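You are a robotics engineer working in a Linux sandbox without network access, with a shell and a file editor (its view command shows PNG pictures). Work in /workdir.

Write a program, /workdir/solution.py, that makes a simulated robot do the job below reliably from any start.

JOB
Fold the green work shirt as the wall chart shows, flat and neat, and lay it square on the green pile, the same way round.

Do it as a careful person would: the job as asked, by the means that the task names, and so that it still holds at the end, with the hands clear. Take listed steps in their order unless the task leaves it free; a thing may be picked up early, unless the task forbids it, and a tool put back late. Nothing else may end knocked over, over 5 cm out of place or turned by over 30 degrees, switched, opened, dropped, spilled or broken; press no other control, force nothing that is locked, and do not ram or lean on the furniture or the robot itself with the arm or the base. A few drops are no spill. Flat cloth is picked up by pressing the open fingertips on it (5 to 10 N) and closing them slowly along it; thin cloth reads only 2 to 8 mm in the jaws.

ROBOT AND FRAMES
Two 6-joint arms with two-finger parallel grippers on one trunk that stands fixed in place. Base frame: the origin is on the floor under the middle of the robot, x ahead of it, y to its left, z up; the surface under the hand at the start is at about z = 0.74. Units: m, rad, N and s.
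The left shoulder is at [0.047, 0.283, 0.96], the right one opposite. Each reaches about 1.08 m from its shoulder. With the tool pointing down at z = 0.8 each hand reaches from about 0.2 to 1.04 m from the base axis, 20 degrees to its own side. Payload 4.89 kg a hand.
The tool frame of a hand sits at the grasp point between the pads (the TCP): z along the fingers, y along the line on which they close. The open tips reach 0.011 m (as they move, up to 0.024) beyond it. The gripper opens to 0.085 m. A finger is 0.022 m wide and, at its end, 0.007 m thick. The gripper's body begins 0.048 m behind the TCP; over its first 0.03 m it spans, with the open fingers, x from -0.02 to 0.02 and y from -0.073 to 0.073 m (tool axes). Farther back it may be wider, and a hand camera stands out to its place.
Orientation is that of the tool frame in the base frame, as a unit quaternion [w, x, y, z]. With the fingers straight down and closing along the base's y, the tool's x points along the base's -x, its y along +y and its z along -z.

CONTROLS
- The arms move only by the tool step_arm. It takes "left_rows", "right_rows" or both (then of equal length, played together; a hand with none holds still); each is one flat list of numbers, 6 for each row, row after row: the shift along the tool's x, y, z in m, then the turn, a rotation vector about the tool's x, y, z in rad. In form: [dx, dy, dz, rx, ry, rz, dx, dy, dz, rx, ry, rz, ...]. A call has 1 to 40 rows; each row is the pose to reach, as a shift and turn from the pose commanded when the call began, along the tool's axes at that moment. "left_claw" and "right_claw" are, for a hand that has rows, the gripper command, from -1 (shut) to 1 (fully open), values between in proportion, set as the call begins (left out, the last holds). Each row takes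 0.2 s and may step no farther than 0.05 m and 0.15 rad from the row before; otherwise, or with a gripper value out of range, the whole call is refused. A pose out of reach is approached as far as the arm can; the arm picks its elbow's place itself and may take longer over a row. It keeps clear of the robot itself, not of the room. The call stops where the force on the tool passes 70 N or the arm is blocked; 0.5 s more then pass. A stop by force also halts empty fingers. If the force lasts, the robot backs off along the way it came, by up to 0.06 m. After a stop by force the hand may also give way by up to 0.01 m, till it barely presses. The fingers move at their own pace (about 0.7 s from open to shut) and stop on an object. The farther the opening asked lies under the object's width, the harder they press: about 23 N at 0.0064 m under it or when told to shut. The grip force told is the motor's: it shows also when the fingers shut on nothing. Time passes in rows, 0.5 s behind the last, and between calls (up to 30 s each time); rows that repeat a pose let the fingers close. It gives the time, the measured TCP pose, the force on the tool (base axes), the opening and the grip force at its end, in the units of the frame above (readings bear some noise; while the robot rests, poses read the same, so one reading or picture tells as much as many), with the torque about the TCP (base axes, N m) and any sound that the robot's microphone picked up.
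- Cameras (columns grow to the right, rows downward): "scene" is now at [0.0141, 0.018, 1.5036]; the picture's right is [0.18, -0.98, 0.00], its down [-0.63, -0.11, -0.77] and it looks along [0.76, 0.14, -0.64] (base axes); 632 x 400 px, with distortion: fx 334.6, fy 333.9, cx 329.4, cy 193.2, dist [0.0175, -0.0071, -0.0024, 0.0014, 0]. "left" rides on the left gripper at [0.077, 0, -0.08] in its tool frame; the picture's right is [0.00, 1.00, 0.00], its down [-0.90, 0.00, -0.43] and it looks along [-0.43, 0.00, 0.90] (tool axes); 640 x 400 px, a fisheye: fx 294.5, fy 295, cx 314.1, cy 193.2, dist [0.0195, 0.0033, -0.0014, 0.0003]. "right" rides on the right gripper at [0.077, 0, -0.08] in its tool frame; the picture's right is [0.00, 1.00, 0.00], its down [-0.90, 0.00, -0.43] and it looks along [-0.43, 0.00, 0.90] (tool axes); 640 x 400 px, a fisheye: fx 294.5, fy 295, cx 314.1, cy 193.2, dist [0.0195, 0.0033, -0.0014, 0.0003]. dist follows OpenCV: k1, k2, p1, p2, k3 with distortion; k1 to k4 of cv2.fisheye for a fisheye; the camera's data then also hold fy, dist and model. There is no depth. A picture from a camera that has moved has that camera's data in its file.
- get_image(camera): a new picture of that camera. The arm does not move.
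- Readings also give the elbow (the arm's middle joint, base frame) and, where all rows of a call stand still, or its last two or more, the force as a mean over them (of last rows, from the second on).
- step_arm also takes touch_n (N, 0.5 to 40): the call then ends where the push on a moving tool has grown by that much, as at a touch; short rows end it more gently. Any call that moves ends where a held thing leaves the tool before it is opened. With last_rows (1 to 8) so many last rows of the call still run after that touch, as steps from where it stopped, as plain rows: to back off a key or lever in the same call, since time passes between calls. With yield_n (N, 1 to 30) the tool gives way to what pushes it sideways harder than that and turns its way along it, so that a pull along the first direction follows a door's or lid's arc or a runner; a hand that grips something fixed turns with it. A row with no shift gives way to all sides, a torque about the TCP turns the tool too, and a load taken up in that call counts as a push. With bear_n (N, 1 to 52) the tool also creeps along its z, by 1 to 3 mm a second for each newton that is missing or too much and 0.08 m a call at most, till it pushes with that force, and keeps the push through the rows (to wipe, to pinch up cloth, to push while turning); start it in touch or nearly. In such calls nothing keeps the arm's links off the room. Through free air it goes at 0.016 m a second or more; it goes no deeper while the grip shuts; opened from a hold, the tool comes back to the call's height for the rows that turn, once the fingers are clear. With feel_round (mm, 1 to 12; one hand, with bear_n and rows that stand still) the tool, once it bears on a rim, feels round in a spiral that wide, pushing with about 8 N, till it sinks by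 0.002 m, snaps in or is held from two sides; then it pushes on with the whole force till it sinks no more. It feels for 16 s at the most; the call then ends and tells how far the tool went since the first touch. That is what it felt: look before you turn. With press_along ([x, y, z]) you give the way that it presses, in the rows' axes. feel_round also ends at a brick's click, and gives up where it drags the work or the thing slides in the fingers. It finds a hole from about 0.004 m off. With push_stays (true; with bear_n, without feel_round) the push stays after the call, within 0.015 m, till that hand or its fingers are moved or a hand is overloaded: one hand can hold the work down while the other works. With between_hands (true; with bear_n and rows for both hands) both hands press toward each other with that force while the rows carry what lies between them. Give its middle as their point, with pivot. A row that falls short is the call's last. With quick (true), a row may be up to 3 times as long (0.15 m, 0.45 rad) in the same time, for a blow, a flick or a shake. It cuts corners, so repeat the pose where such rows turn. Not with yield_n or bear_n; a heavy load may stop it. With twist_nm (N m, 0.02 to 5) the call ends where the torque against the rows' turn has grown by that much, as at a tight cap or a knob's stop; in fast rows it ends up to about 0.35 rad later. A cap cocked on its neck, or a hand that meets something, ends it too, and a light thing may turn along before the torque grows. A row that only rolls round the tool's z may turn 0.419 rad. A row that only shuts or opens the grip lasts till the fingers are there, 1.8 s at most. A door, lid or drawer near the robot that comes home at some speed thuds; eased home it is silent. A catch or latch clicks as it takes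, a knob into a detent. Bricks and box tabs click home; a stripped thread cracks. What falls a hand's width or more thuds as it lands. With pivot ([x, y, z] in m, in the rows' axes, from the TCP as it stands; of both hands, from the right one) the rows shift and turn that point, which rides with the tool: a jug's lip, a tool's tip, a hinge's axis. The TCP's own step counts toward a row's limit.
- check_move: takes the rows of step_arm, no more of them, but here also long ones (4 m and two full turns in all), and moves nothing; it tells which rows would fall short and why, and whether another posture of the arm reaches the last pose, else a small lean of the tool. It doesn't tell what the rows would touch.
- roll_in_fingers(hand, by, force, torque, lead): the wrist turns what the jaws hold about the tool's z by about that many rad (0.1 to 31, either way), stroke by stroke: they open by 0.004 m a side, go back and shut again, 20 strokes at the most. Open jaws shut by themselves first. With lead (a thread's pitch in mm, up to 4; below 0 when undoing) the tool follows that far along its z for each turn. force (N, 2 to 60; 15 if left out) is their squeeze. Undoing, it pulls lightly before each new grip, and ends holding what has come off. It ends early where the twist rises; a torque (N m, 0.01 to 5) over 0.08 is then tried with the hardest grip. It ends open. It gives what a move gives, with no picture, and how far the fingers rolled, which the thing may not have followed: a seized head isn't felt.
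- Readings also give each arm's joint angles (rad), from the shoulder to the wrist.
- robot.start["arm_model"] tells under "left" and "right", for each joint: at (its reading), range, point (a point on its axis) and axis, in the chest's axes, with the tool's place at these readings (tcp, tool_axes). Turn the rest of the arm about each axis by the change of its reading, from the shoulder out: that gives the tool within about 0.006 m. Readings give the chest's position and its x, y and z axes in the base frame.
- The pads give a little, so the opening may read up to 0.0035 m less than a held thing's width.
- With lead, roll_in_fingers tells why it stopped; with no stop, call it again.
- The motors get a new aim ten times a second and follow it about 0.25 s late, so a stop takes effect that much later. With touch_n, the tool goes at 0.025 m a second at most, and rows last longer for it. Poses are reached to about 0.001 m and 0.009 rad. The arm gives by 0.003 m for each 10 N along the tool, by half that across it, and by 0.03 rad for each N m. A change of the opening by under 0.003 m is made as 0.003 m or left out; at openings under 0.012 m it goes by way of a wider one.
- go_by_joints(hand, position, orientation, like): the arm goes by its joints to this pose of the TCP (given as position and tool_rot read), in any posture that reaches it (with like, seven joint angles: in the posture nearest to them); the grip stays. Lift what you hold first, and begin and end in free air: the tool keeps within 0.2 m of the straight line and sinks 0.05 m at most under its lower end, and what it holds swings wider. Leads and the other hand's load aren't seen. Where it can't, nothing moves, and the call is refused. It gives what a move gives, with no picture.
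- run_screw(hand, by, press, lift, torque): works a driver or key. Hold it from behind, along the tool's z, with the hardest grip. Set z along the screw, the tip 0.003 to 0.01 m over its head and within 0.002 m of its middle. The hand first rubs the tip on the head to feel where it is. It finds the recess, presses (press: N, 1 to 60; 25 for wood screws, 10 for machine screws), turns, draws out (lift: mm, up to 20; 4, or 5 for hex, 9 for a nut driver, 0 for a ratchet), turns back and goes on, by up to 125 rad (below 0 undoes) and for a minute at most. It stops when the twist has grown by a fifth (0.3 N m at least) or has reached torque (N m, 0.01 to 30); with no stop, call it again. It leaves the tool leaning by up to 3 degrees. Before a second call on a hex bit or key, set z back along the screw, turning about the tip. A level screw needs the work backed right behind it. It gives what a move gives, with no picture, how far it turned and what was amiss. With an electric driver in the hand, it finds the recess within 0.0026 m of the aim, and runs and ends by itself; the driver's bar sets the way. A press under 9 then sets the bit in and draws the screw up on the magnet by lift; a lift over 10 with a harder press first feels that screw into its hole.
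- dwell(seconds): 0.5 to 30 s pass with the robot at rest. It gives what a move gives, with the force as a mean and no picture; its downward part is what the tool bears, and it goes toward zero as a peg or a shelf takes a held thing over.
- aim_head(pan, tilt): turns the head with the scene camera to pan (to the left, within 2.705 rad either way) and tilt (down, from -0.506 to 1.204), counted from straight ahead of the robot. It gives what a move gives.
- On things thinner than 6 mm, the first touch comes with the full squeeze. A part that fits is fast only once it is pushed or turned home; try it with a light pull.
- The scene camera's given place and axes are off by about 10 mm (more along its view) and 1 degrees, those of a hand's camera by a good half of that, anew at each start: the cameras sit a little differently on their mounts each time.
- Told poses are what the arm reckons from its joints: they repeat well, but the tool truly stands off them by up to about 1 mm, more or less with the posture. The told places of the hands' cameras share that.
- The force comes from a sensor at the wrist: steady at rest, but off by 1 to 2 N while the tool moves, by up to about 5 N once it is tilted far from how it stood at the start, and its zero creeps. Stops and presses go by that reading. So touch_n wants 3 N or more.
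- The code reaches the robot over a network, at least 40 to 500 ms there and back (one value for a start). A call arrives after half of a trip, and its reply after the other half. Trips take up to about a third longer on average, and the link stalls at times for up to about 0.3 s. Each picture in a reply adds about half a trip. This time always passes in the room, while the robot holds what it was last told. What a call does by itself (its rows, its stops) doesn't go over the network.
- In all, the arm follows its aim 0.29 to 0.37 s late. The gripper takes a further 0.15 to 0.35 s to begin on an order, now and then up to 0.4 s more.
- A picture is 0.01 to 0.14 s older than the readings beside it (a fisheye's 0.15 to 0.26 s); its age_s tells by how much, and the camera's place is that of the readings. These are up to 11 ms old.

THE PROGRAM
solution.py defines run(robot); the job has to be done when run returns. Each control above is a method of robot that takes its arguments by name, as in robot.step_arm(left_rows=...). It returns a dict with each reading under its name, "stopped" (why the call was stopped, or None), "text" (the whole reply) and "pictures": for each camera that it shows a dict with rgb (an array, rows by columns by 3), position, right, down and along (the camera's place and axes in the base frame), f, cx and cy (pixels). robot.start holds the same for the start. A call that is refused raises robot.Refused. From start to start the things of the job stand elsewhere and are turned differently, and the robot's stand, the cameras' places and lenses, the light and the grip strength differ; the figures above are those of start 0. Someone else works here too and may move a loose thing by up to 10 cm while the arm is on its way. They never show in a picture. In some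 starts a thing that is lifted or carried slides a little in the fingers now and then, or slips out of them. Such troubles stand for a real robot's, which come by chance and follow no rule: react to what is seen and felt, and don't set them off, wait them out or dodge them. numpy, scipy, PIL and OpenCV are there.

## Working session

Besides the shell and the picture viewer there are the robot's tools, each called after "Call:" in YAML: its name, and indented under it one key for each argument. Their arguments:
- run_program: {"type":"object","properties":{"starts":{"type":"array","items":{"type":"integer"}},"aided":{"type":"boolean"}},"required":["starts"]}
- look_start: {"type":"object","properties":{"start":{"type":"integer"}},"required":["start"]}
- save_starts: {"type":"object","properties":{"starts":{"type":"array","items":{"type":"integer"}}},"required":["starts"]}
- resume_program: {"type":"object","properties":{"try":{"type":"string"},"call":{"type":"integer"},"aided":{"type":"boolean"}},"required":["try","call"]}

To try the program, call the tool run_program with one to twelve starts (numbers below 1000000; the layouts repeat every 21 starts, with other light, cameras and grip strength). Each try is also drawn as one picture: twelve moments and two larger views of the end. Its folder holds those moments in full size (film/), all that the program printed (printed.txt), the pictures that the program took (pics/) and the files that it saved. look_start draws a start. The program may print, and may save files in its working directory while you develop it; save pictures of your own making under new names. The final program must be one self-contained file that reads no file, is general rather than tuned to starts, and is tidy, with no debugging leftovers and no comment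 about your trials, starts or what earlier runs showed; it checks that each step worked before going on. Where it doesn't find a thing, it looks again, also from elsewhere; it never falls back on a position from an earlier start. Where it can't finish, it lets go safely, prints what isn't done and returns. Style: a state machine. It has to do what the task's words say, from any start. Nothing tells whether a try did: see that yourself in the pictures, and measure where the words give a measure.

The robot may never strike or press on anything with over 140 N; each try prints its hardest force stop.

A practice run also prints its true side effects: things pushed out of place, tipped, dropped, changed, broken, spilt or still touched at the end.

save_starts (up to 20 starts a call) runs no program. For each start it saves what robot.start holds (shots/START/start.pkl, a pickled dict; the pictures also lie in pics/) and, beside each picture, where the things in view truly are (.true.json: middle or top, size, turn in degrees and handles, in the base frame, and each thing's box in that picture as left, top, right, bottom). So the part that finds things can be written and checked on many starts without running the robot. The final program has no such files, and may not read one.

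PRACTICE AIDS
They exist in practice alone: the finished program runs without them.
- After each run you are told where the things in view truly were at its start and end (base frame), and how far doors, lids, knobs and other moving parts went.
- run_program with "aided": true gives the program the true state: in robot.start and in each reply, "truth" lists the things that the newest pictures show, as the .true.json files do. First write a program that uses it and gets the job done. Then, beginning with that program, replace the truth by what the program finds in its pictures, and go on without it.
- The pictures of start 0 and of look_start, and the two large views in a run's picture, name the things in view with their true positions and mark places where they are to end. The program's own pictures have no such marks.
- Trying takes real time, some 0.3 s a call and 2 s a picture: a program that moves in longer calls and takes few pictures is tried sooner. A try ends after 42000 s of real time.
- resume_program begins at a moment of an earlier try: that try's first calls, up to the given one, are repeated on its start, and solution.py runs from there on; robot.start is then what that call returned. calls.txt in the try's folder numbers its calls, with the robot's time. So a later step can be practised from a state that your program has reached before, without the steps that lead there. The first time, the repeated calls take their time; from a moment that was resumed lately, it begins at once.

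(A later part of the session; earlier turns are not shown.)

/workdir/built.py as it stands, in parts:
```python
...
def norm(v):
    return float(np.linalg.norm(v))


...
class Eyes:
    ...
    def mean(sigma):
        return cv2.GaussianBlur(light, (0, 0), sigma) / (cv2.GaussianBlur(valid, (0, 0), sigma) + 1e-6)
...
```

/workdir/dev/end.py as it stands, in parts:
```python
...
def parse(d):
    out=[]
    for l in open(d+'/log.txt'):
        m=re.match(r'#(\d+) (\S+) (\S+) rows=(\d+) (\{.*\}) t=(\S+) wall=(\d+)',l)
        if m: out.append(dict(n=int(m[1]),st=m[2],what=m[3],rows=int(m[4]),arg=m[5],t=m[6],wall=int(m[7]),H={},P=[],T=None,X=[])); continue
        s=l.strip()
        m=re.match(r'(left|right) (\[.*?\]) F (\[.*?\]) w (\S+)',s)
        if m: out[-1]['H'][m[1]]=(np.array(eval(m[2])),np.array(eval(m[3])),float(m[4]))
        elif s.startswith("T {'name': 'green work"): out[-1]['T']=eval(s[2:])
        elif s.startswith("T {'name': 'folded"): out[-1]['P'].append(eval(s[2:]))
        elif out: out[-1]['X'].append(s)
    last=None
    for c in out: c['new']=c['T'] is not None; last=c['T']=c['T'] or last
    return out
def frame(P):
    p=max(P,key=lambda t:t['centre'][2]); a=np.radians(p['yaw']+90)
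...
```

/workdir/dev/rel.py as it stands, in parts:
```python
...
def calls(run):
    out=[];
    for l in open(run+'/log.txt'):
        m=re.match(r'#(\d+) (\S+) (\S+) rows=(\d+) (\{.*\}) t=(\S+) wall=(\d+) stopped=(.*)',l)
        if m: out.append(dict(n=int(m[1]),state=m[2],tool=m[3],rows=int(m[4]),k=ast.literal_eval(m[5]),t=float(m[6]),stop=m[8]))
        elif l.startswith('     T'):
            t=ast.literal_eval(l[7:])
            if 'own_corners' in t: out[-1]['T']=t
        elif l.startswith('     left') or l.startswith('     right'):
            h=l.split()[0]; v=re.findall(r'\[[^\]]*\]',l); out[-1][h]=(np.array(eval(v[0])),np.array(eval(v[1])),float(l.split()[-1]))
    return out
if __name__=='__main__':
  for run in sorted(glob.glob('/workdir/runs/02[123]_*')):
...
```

```bash
cd /workdir/dev; sed -i 's/t=float(m\[6\])/t=float(m[6].replace("None","nan"))/' rel.py; python rel.py
```

```text
start102 r 9 8 8 extra 0.6 1.5 0.7 neck dy 0.001 top 0.803 0.781 z 0.878 corners [[-11, -75, -48], [1, -15, -30]] w 0.0059 0.0053 None
/workdir/runs/021_start104 'T'
/workdir/runs/021_start85 'T'
/workdir/runs/021_start86 'T'
/workdir/runs/021_start89 'T'
/workdir/runs/021_start92 'T'
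_start93 r 10 8 8 extra 0.8 2.2 0.9 neck dy -0.021 top 0.791 0.783 z 0.877 corners [[2, -81, -2], [6, -35, 3]] w 0.0063 0.0048 None
_start94 r 9 8 8 extra 1.1 1.7 1.1 neck dy -0.018 top 0.806 0.785 z 0.878 corners [[-9, -72, -32], [62, -53, -47]] w 0.0039 0.0055 None
/workdir/runs/021_start95 'T'
/workdir/runs/021_start96 'T'
/workdir/runs/021_start97 'T'
/workdir/runs/021_start98 'T'
/workdir/runs/022_start105 'T'
/workdir/runs/022_start106 'T'
/workdir/runs/022_start107 'T'
/workdir/runs/022_start110 'T'
/workdir/runs/022_start111 'T'
/workdir/runs/022_start112 'T'
start114 r 10 8 8 extra 1.3 1.4 0.8 neck dy 0.000 top 0.802 0.787 z 0.878 corners [[-6, -63, -36], [-4, -10, -7]] w 0.0053 0.0048 None
/workdir/runs/022_start116 'T'
/workdir/runs/022_start117 'T'
/workdir/runs/022_start118 'T'
/workdir/runs/022_start121 'T'
/workdir/runs/022_start135 'T'
/workdir/runs/023_start148 'T'
/workdir/runs/023_start149 'T'
/workdir/runs/023_start150 'T'
/workdir/runs/023_start151 'T'
/workdir/runs/023_start155 'T'
/workdir/runs/023_start156 'T'
/workdir/runs/023_start157 'T'
/workdir/runs/023_start159 'T'
start160 r 9 8 8 extra 0.8 1.8 0.8 neck dy -0.030 top 0.793 0.885 z 0.879 corners [[6, -107, -32], [103, -65, -35]] w 0.0051 0.0045 None
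/workdir/runs/023_start162 'T'
/workdir/runs/023_start165 'T'
/workdir/runs/023_start167 'T'
```

```bash
cd /workdir/dev; sed -n 215,240p ../runs/023_start167/log.txt | cut -c1-330; cat ../src/s9_debug.py | sed -n 1,80p | grep -n "truth" 
```

```text
#65 fold_hem_up step_arm rows=9 {'quick': True, 'left_claw': -1.0, 'right_claw': -1.0} t=150.4 wall=7235 stopped=None
     left [0.3913, -0.0982, 0.7873] F [0.2, -0.2, 1.7] w 0.0047
     right [0.5957, -0.0892, 0.7867] F [0.1, 0.4, -1.1] w 0.0047
     T {'name': 'green work shirt', 'centre': [0.485, 0.018, 0.752], 'corners': [[0.352, 0.164, 0.761], [0.345, -0.157, 0.749], [0.616, -0.155, 0.758], [0.618, 0.18, 0.749]], 'top_z': 0.803, 'own_corners': [[0.458, -0.068, 0.78], [0.575, -0.098, 0.799], [0.425, -0.04, 0.759], [0.54, -0.049, 0.745]], 'lies_open': 0.28, 'neck': [0
===== measure_packet 150.4
#66 measure_packet step_arm rows=8 {'quick': True, 'left_claw': 0.0588235294117645, 'right_claw': 0.0588235294117645} t=153.7 wall=7378 stopped=None
     left [0.3305, -0.156, 0.8797] F [0.1, -0.6, -0.4] w 0.0447
     right [0.6497, -0.1433, 0.8778] F [0.6, -0.1, -0.5] w 0.0447
     T {'name': 'green work shirt', 'centre': [0.485, 0.017, 0.751], 'corners': [[0.352, 0.165, 0.76], [0.345, -0.157, 0.749], [0.612, -0.161, 0.744], [0.618, 0.18, 0.749]], 'top_z': 0.78, 'own_corners': [[0.458, -0.136, 0.752], [0.571, -0.125, 0.75], [0.425, -0.04, 0.759], [0.54, -0.049, 0.745]], 'lies_open': 0.29, 'neck': [0.4
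#67 measure_packet step_arm rows=8 {'quick': True, 'left_claw': 0.0588235294117645, 'right_claw': 0.0588235294117645} t=156.3 wall=7386 stopped=None
     left [0.5055, 0.106, 1.1811] F [-0.2, -0.1, -0.1] w 0.0447
     right [0.5499, -0.3908, 1.1793] F [0.7, 0.4, -0.4] w 0.0447
#68 measure_packet get_image rows=0 {'camera': 'left'} t=None wall=7389 stopped=None
#69 measure_packet get_image rows=0 {'camera': 'right'} t=None wall=7392 stopped=None
     T {'name': 'folded green shirt', 'centre': [0.597, -0.516, 0.769], 'size': [0.286, 0.372, 0.02], 'yaw': -83.0, 'tilt': 0, 'foot_top_z': [0.76, 0.779]}
     T {'name': 'folded green shirt', 'centre': [0.611, -0.503, 0.749], 'size': [0.286, 0.372, 0.02], 'yaw': -86.0, 'tilt': 0, 'foot_top_z': [0.736, 0.762]}
#70 measure_packet get_image rows=0 {'camera': 'scene'} t=None wall=7394 stopped=None
===== fetch_pile 156.3
#71 fetch_pile step_arm rows=4 {'quick': True} t=160.5 wall=7398 stopped=None
     left [0.4999, 0.3599, 1.1825] F [0.1, 0.1, -0.6] w 0.0447
#72 fetch_pile step_arm rows=8 {'quick': True, 'right_claw': 1.0} t=163.2 wall=7403 stopped=None
     right [0.5912, -0.5778, 1.0081] F [0.1, 0.4, 0.5] w 0.0848
#73 fetch_pile step_arm rows=7 {'quick': True, 'right_claw': 1.0} t=165.6 wall=7407 stopped=None
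     right [0.6161, -0.6835, 0.7602] F [-0.3, 0.5, 0.7] w 0.0848
#74 fetch_pile step_arm rows=7 {} t=168.1 wall=7415 stopped=None
     right [0.6002, -0.562, 0.761] F [0.4, -0.7, -0.1] w 0.0853
32:        for t in r.get('truth') or []:
64:        return {k: _freeze(v) for k, v in o.items() if k not in ('pictures', 'truth', 'text', 'arm_model')}
```

```bash
cd /workdir/dev; python - <<'E'
s=open('rel.py').read()
s=s.replace("    return out\n","    last=None\n    for x in out: last=x['T']=x.get('T',last)\n    return out\n")
open('rel.py','w').write(s)
E
python rel.py | sed 's/ None$//'
```

```text
start102 r 9 8 8 extra 0.6 1.5 0.7 neck dy 0.001 top 0.803 0.781 z 0.878 corners [[-11, -75, -48], [1, -15, -30]] w 0.0059 0.0053
start104 r 9 8 8 extra 1.6 2.3 0.7 neck dy -0.022 top 0.795 0.779 z 0.879 corners [[5, -45, -39], [25, -96, -43]] w 0.0040 0.0058
_start85 r 10 8 7 extra 0.8 1.4 0.8 neck dy -0.002 top 0.811 0.790 z 0.928 corners [[-9, -64, -64], [-1, -27, -15]] w 0.0046 0.0065
_start86 r 10 8 7 extra 0.7 1.6 0.7 neck dy 0.000 top 0.798 0.784 z 0.929 corners [[-16, -66, -37], [6, -44, -38]] w 0.0047 0.0065
_start89 r 9 8 7 extra 1.0 2.4 0.8 neck dy -0.018 top 0.795 0.777 z 0.928 corners [[12, -51, -47], [11, -53, -40]] w 0.0051 0.0045
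_start92 r 9 8 8 extra 0.9 2.3 1.0 neck dy -0.045 top 0.794 0.786 z 0.878 corners [[-47, -90, -22], [73, -29, -31]] w 0.0044 0.0040
_start93 r 10 8 8 extra 0.8 2.2 0.9 neck dy -0.021 top 0.791 0.783 z 0.877 corners [[2, -81, -2], [6, -35, 3]] w 0.0063 0.0048
_start94 r 9 8 8 extra 1.1 1.7 1.1 neck dy -0.018 top 0.806 0.785 z 0.878 corners [[-9, -72, -32], [62, -53, -47]] w 0.0039 0.0055
_start95 r 10 8 8 extra 1.0 1.5 1.7 neck dy -0.009 top 0.794 0.783 z 0.876 corners [[4, -80, -31], [-2, -20, -15]] w 0.0051 0.0047
_start96 r 10 8 8 extra 0.9 1.5 1.0 neck dy -0.002 top 0.801 0.780 z 0.877 corners [[-20, -84, -42], [-2, -20, -32]] w 0.0045 0.0060
_start97 r 9 9 8 extra 1.6 2.3 0.7 neck dy -0.045 top 0.795 0.794 z 0.877 corners [[-16, -99, -47], [-1, -91, -16]] w 0.0044 0.0044
_start98 r 9 8 8 extra 0.6 1.4 0.6 neck dy -0.005 top 0.795 0.778 z 0.877 corners [[0, -52, -49], [-6, -79, -35]] w 0.0060 0.0060
start105 r 9 8 8 extra 0.7 1.5 0.7 neck dy -0.001 top 0.797 0.785 z 0.878 corners [[11, -71, -53], [6, -34, -49]] w 0.0068 0.0040
start106 r 10 8 8 extra 0.9 1.6 0.7 neck dy 0.000 top 0.800 0.783 z 0.880 corners [[4, -15, -36], [-8, -48, -43]] w 0.0048 0.0048
start107 r 10 8 8 extra 0.9 1.5 0.7 neck dy 0.000 top 0.802 0.784 z 0.877 corners [[13, -97, -24], [8, -32, -31]] w 0.0041 0.0072
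start110 r 9 8 7 extra 0.9 1.5 0.9 neck dy -0.025 top 0.805 0.781 z 0.927 corners [[-2, -94, -43], [42, -48, -52]] w 0.0064 0.0040
start111 r 9 8 8 extra 1.1 1.9 1.1 neck dy 0.000 top 0.800 0.782 z 0.878 corners [[0, -37, -53], [-1, -21, -31]] w 0.0033 0.0059
start112 r 9 8 7 extra 1.5 1.3 0.6 neck dy 0.000 top 0.803 0.794 z 0.928 corners [[-9, -61, -32], [-3, -53, -57]] w 0.0049 0.0056
start114 r 10 8 8 extra 1.3 1.4 0.8 neck dy 0.000 top 0.802 0.787 z 0.878 corners [[-6, -63, -36], [-4, -10, -7]] w 0.0053 0.0048
start116 r 10 8 8 extra 0.8 1.3 0.9 neck dy -0.001 top 0.802 0.790 z 0.878 corners [[-9, -33, -19], [1, -32, -24]] w 0.0059 0.0059
start117 r 10 8 7 extra 0.8 1.5 0.9 neck dy -0.020 top 0.803 0.781 z 0.929 corners [[-16, -71, -39], [4, -53, -42]] w 0.0045 0.0040
start118 r 9 8 8 extra 1.5 2.6 0.6 neck dy -0.037 top 0.808 0.784 z 0.879 corners [[2, -62, 5], [19, -73, -36]] w 0.0040 0.0073
start121 r 9 8 7 extra 0.7 1.5 0.7 neck dy -0.001 top 0.799 0.784 z 0.928 corners [[3, -41, -23], [9, -20, -16]] w 0.0036 0.0036
start135 r 10 8 7 extra 2.1 1.9 1.1 neck dy 0.000 top 0.797 0.780 z 0.928 corners [[0, -61, -30], [10, -25, -46]] w 0.0055 0.0047
start148 r 10 8 7 extra 1.1 1.9 1.1 neck dy 0.000 top 0.796 0.784 z 0.929 corners [[15, -99, -19], [0, -29, -37]] w 0.0071 0.0048
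start149 r 10 8 8 extra 1.9 2.0 1.1 neck dy 0.000 top 0.802 0.779 z 0.879 corners [[15, -72, -38], [-2, -27, -33]] w 0.0040 0.0068
start150 r 9 8 8 extra 1.1 1.8 1.1 neck dy -0.019 top 0.801 0.791 z 0.879 corners [[2, -81, -52], [14, -56, -31]] w 0.0043 0.0043
start151 r 9 8 7 extra 1.0 1.5 0.8 neck dy -0.010 top 0.807 0.784 z 0.928 corners [[6, -82, -39], [-5, -42, -43]] w 0.0039 0.0039
start155 r 9 8 8 extra 1.0 1.6 1.0 neck dy -0.013 top 0.797 0.781 z 0.878 corners [[16, -95, -49], [13, -17, -19]] w 0.0065 0.0044
start156 r 10 8 8 extra 1.9 2.5 0.9 neck dy -0.022 top 0.797 0.790 z 0.879 corners [[-43, -80, -18], [8, -74, -20]] w 0.0047 0.0045
start157 r 9 8 7 extra 1.3 2.6 1.1 neck dy -0.030 top 0.800 0.794 z 0.928 corners [[2, -100, -31], [-12, -71, -21]] w 0.0044 0.0039
start159 r 10 8 8 extra 0.7 1.4 0.7 neck dy -0.006 top 0.792 0.784 z 0.878 corners [[-14, -78, -43], [-1, -24, -30]] w 0.0048 0.0040
start160 r 9 8 8 extra 0.8 1.8 0.8 neck dy -0.030 top 0.793 0.885 z 0.879 corners [[6, -107, -32], [103, -65, -35]] w 0.0051 0.0045
start162 r 9 8 7 extra 1.1 1.8 1.0 neck dy -0.035 top 0.806 0.787 z 0.927 corners [[15, -102, -59], [12, -80, -32]] w 0.0045 0.0065
start165 r 9 8 7 extra 0.9 1.8 0.9 neck dy 0.000 top 0.800 0.780 z 0.927 corners [[-4, -51, -49], [1, -51, -37]] w 0.0065 0.0053
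start167 r 9 8 8 extra 1.1 1.7 1.0 neck dy 0.000 top 0.803 0.780 z 0.878 corners [[0, -68, -28], [-4, -27, -49]] w 0.0047 0.0047
```

```bash
cd /workdir/dev; cat > rel2.py <<'E'
from rel import *
rows=[]
for run in sorted(glob.glob('/workdir/runs/02[123]_*')):
    c=[x for x in calls(run) if x['tool']=='step_arm']
    i=next(i for i,x in enumerate(c) if x['state']=='turn_over'); T=c[i-1]['T']
    C=np.array(T['corners'])[:,:2]; C=C[np.argsort(C[:,1])]; sh=C[:2][np.argsort(C[:2,0])]; fo=C[2:][np.argsort(C[2:,0])]
    up=(sh-fo).sum(0); up/=np.linalg.norm(up); o=fo.mean(0); ac=np.array([-up[1],up[0]])
    own=np.array(T['own_corners'])[:2,:2]; own=own[np.argsort(own[:,0])]
    p=next(x for x in c[i:] if 'bear_n' in x['k']); L,R=p['left'][0][:2],p['right'][0][:2]
    w=[x for x in c[i:] if x['state']=='turn_over']
    r=[*((fo-o)@up),*((sh-o)@up),(np.array(T['neck'][:2])-o)@up,*((own-o)@up),*((own-o)@ac),(L-o)@up,(R-o)@up,p['left'][2],w[-1]['left'][2]*10,w[-1]['right'][2]*10]
    rows.append(r); print(run[-8:],' '.join('%4d'%round(v*1000) for v in r))
print('         foldN foldF shN shF neck hemN hemF acN acF L R open wL wR'); print('mean    ',' '.join('%4d'%round(v*1000) for v in np.median(rows,0))); print('sd      ',' '.join('%4d'%round(v*1000) for v in np.std(rows,0)))
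E
python rel2.py
```

```text
start102    8   -8  329  339  347  316  294  -38   77  312  293   86   77   81
start104   -8    8  333  340  348  296  308  -84   53  304  316   85   83   76
_start85    4   -4  323  336  348  302  287  -61  105  312  300   79   68   72
_start86    0    0  338  329  340  305  300  -41   74  304  305    8   72   68
_start89    2   -2  334  338  345  299  286  -43   74  307  299   86   77   80
_start92    0    0  337  340  351  303  239  -71  128  308  304    9   77   77
_start93    5   -5  314  342  327  316  231  -58   80  308  301   74   52   78
_start94    1   -1  324  337  347  304  275  -39  121  309  304   86   76   97
_start95    4   -4  324  333  339  308  280  -54   77  308  303   84   91   76
_start96    5   -5  320  333  343  320  291  -59   69  312  301    8   69   81
_start97    7   -7  320  323  334  298  283  -24  125  307  294    8   67   67
_start98    4   -4  321  327  339  303  302  -33   68  313  295    7   60   65
start105    3   -3  329  336  344  313  298  -45   64  312  299   86   72   72
start106    1   -1  327  335  342  296  302  -48   53  308  309   79   76   76
start107    2   -2  329  330  339  317  295  -47   58  310  297   14   77   29
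start110    9   -9  320  333  342  296  262  -33  123  304  293   86   80   72
start111    1   -1  333  342  351  295  289  -54   72  306  300   85   85   81
start112   -1    1  335  329  344  310  314  -46   74  306  304   11   95   76
start114    3   -3  329  324  342  296  279  -26   83  308  298    9   65   65
start116    4   -4  326  327  334  305  290  -35  106  308  293    8   59   67
start117    3   -3  334  329  346  302  294  -56   76  306  295   10   80   83
start118    1   -1  334  332  341  291  295  -52   92  306  301   11  100   85
start121    0    0  316  339  350  290  280  -41   88  305  314   74   76   59
start135    6   -6  330  320  339  294  299   -3  105  312  293   80   95   53
start148    0    0  320  324  335  314  295  -62   64  301  303    9   80   76
start149    3   -3  329  333  339  306  297  -43   69  303  301   11   79   68
start150    1   -1  334  337  350  302  291  -36   92  305  305   86   84   88
start151    6   -6  325  338  346  307  304  -37   84  309  305   83   80   76
start155   -3    3  342  345  349  312  300  -58   59  305  314   12   95   85
start156    2   -2  329  329  341  307  292  -69   78  308  308   80   92   75
start157    4   -4  336  343  358  291  280  -39  124  313  309    9   69   85
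start159    1   -1  321  331  339  313  294  -43   75  306  308    8   81   81
start160    0    0  305  319  326  299  285  -57  165  305  291    7   64   67
start162    4   -4  333  336  347  308  291  -56   80  308  310   81   80   67
start165    3   -3  335  336  349  299  301  -48   64  300  304    8   72   79
start167   10  -10  332  331  343  309  296  -21   92  300  300   86   92   95
         foldN foldF shN shF neck hemN hemF acN acF L R open wL wR
mean        3   -3  329  333  343  304  293  -45   77  307  301   44   77   76
sd          3    3    8    6    6    8   16   15   25    3    6   37   11   12
```

```bash
cd /workdir; for r in runs/02[23]_* runs/018_* runs/019_*; do echo -n "$(basename $r) "; grep -E "^#[0-9]+ .* step_arm" $r/log.txt | tail -1 | grep -oE "t=[0-9.]+ wall=[0-9]+" | tr '\n' ' '; grep -c "===== take_tail" $r/log.txt; done | column -c 200; grep -E "^=====|^#[0-9]+ .*step_arm" runs/023_start167/log.txt | awk '/^=====/{print $2,$3,w} /^#/{match($0,/wall=[0-9]+/); w=substr($0,RSTART,RLENGTH)}' | tr '\n' ';'; for r in runs/024_*; do echo -n "$(basename $r) $(tail -1 $r/calls.txt) ; "; done
```

```text
survey 0.0 ;take_heap 6.2 wall=16;lay_half_folded 20.7 wall=808;take_second_corner 36.7 wall=2260;hang_by_hem 49.4 wall=2925;take_shoulder 66.7 wall=3659;lay_face_down 78.2 wall=4159;smooth_first_side 95.3 wall=4864;fold_second_side 110.3 wall=5669;fold_hem_up 131.9 wall=6361;measure_packet 150.4 wall=7235;fetch_pile 156.3 wall=7386;measure_packet 170.3 wall=7420;turn_over 175.2 wall=7429;draw_collar 203.4 wall=9080;check 220.1 wall=9615;return_pile 223.2 wall=9621;return_pile 238.0 wall=9752;smooth_chest 238.0 wall=9752;look_over 279.3 wall=11264;024_start210 132 273.7 s get_image ; 024_start211 150 285.1 s get_image ; 024_start215 301 616.2 s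 step_arm ; 024_start216 291 650.4 s step_arm ; 024_start217 111 217.7 s get_image ; 024_start219 144 285.2 s get_image ; 024_start221 154 321.8 s get_image ; 024_start223 113 215.4 s get_image ; 024_start224 118 216.5 s get_image ; 024_start226 128 239.3 s get_image ; 024_start227 111 227.3 s get_image ; 024_start229 286 533.6 s get_image ; bash: column: command not found
```

```bash
cd /workdir/dev; cat > rel3.py <<'E'
from rel import *
out=[]
for run in sorted(glob.glob('/workdir/runs/02[123]_*')):
    f=[float(re.search(r"'fold_to_shoulders': ([^,]+)",l)[1]) for l in open(run+'/states.txt') if "'turn_over'" in l[:30]][-1]
    c=[x for x in calls(run) if x['tool']=='step_arm']
    i=max(i for i,x in enumerate(c) if x['state']=='turn_over')
    L,R=c[i]['left'][0][:2],c[i]['right'][0][:2]; ac=(L-R)/np.linalg.norm(L-R); up=np.array([ac[1],-ac[0]])
    def m(T):
        C=np.array(T['corners'])[:,:2]@up; C.sort(); return C[:2].mean(),C[2:].mean(),np.array(T['neck'][:2])@up,T['top_z']
    a,b,e=m(c[i]['T']),m(c[min(i+2,len(c)-1)]['T']),m(c[-1]['T'])
    bite=np.clip(2*f-.624,.06,.09)
    out.append((bite,'%s f %.3f bite %.3f | released: len %.3f neck %.3f foldmove %.3f top %.3f | end len %.3f neck %.3f top %.3f'%(run[-12:],f,bite,b[1]-b[0],b[2]-b[0],b[0]-a[0],b[3],e[1]-e[0],e[2]-e[0],e[3])))
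for _,s in sorted(out): print(s)
E
python rel3.py
```

```text
023_start160 f 0.333 bite 0.060 | released: len 0.306 neck 0.303 foldmove -0.002 top 0.830 | end len 0.302 neck 0.316 top 0.812
022_start114 f 0.345 bite 0.065 | released: len 0.304 neck 0.322 foldmove -0.001 top 0.819 | end len 0.302 neck 0.325 top 0.811
023_start148 f 0.345 bite 0.066 | released: len 0.308 neck 0.311 foldmove -0.000 top 0.817 | end len 0.310 neck 0.328 top 0.812
023_start159 f 0.347 bite 0.071 | released: len 0.312 neck 0.310 foldmove -0.001 top 0.819 | end len 0.315 neck 0.328 top 0.812
/021_start93 f 0.347 bite 0.071 | released: len 0.307 neck 0.298 foldmove -0.001 top 0.827 | end len 0.308 neck 0.309 top 0.824
022_start121 f 0.347 bite 0.071 | released: len 0.309 neck 0.326 foldmove -0.000 top 0.823 | end len 0.312 neck 0.325 top 0.817
022_start116 f 0.348 bite 0.071 | released: len 0.308 neck 0.326 foldmove 0.000 top 0.820 | end len 0.309 neck 0.332 top 0.815
022_start107 f 0.349 bite 0.074 | released: len 0.297 neck 0.253 foldmove -0.001 top 0.840 | end len 0.297 neck 0.253 top 0.840
/021_start98 f 0.349 bite 0.074 | released: len 0.304 neck 0.314 foldmove -0.000 top 0.815 | end len 0.309 neck 0.324 top 0.810
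023_start155 f 0.350 bite 0.076 | released: len 0.312 neck 0.325 foldmove -0.001 top 0.818 | end len 0.314 neck 0.337 top 0.812
/021_start86 f 0.350 bite 0.076 | released: len 0.308 neck 0.312 foldmove 0.000 top 0.829 | end len 0.310 neck 0.319 top 0.826
022_start106 f 0.350 bite 0.076 | released: len 0.298 neck 0.305 foldmove -0.001 top 0.823 | end len 0.300 neck 0.310 top 0.819
/021_start96 f 0.350 bite 0.076 | released: len 0.305 neck 0.311 foldmove 0.000 top 0.824 | end len 0.307 neck 0.325 top 0.814
/021_start97 f 0.350 bite 0.076 | released: len 0.304 neck 0.320 foldmove -0.000 top 0.835 | end len 0.303 neck 0.321 top 0.820
/021_start85 f 0.350 bite 0.077 | released: len 0.311 neck 0.329 foldmove -0.000 top 0.820 | end len 0.310 neck 0.329 top 0.820
023_start156 f 0.351 bite 0.077 | released: len 0.304 neck 0.321 foldmove 0.001 top 0.818 | end len 0.308 neck 0.333 top 0.812
022_start135 f 0.351 bite 0.077 | released: len 0.313 neck 0.324 foldmove -0.001 top 0.818 | end len 0.311 neck 0.324 top 0.811
023_start162 f 0.351 bite 0.078 | released: len 0.311 neck 0.313 foldmove -0.000 top 0.821 | end len 0.310 neck 0.326 top 0.811
023_start149 f 0.352 bite 0.079 | released: len 0.306 neck 0.322 foldmove 0.000 top 0.822 | end len 0.306 neck 0.336 top 0.809
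022_start112 f 0.352 bite 0.080 | released: len 0.308 neck 0.317 foldmove 0.000 top 0.824 | end len 0.314 neck 0.319 top 0.816
023_start151 f 0.352 bite 0.080 | released: len 0.304 neck 0.310 foldmove 0.007 top 0.821 | end len 0.307 neck 0.322 top 0.812
/021_start95 f 0.352 bite 0.080 | released: len 0.320 neck 0.323 foldmove -0.001 top 0.820 | end len 0.320 neck 0.333 top 0.812
022_start118 f 0.353 bite 0.082 | released: len 0.309 neck 0.324 foldmove -0.000 top 0.820 | end len 0.297 neck 0.308 top 0.815
021_start104 f 0.353 bite 0.083 | released: len 0.314 neck 0.320 foldmove -0.001 top 0.819 | end len 0.313 neck 0.328 top 0.812
022_start111 f 0.355 bite 0.086 | released: len 0.325 neck 0.332 foldmove 0.001 top 0.816 | end len 0.328 neck 0.331 top 0.811
022_start117 f 0.355 bite 0.086 | released: len 0.298 neck 0.300 foldmove 0.001 top 0.830 | end len 0.295 neck 0.300 top 0.819
/021_start94 f 0.355 bite 0.087 | released: len 0.295 neck 0.314 foldmove -0.001 top 0.824 | end len 0.292 neck 0.318 top 0.815
/021_start89 f 0.355 bite 0.087 | released: len 0.313 neck 0.322 foldmove 0.000 top 0.819 | end len 0.314 neck 0.333 top 0.820
021_start102 f 0.357 bite 0.089 | released: len 0.299 neck 0.317 foldmove -0.001 top 0.819 | end len 0.300 neck 0.327 top 0.810
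/021_start92 f 0.358 bite 0.090 | released: len 0.314 neck 0.326 foldmove -0.000 top 0.815 | end len 0.315 neck 0.327 top 0.814
022_start105 f 0.360 bite 0.090 | released: len 0.295 neck 0.318 foldmove -0.001 top 0.819 | end len 0.295 neck 0.321 top 0.814
022_start110 f 0.359 bite 0.090 | released: len 0.308 neck 0.330 foldmove 0.000 top 0.812 | end len 0.324 neck 0.336 top 0.810
023_start150 f 0.358 bite 0.090 | released: len 0.321 neck 0.334 foldmove 0.000 top 0.818 | end len 0.315 neck 0.335 top 0.814
023_start157 f 0.370 bite 0.090 | released: len 0.337 neck 0.345 foldmove -0.001 top 0.821 | end len 0.333 neck 0.346 top 0.815
023_start165 f 0.357 bite 0.090 | released: len 0.296 neck 0.315 foldmove -0.000 top 0.825 | end len 0.315 neck 0.329 top 0.811
023_start167 f 0.358 bite 0.090 | released: len 0.307 neck 0.309 foldmove -0.000 top 0.814 | end len 0.307 neck 0.321 top 0.811
```

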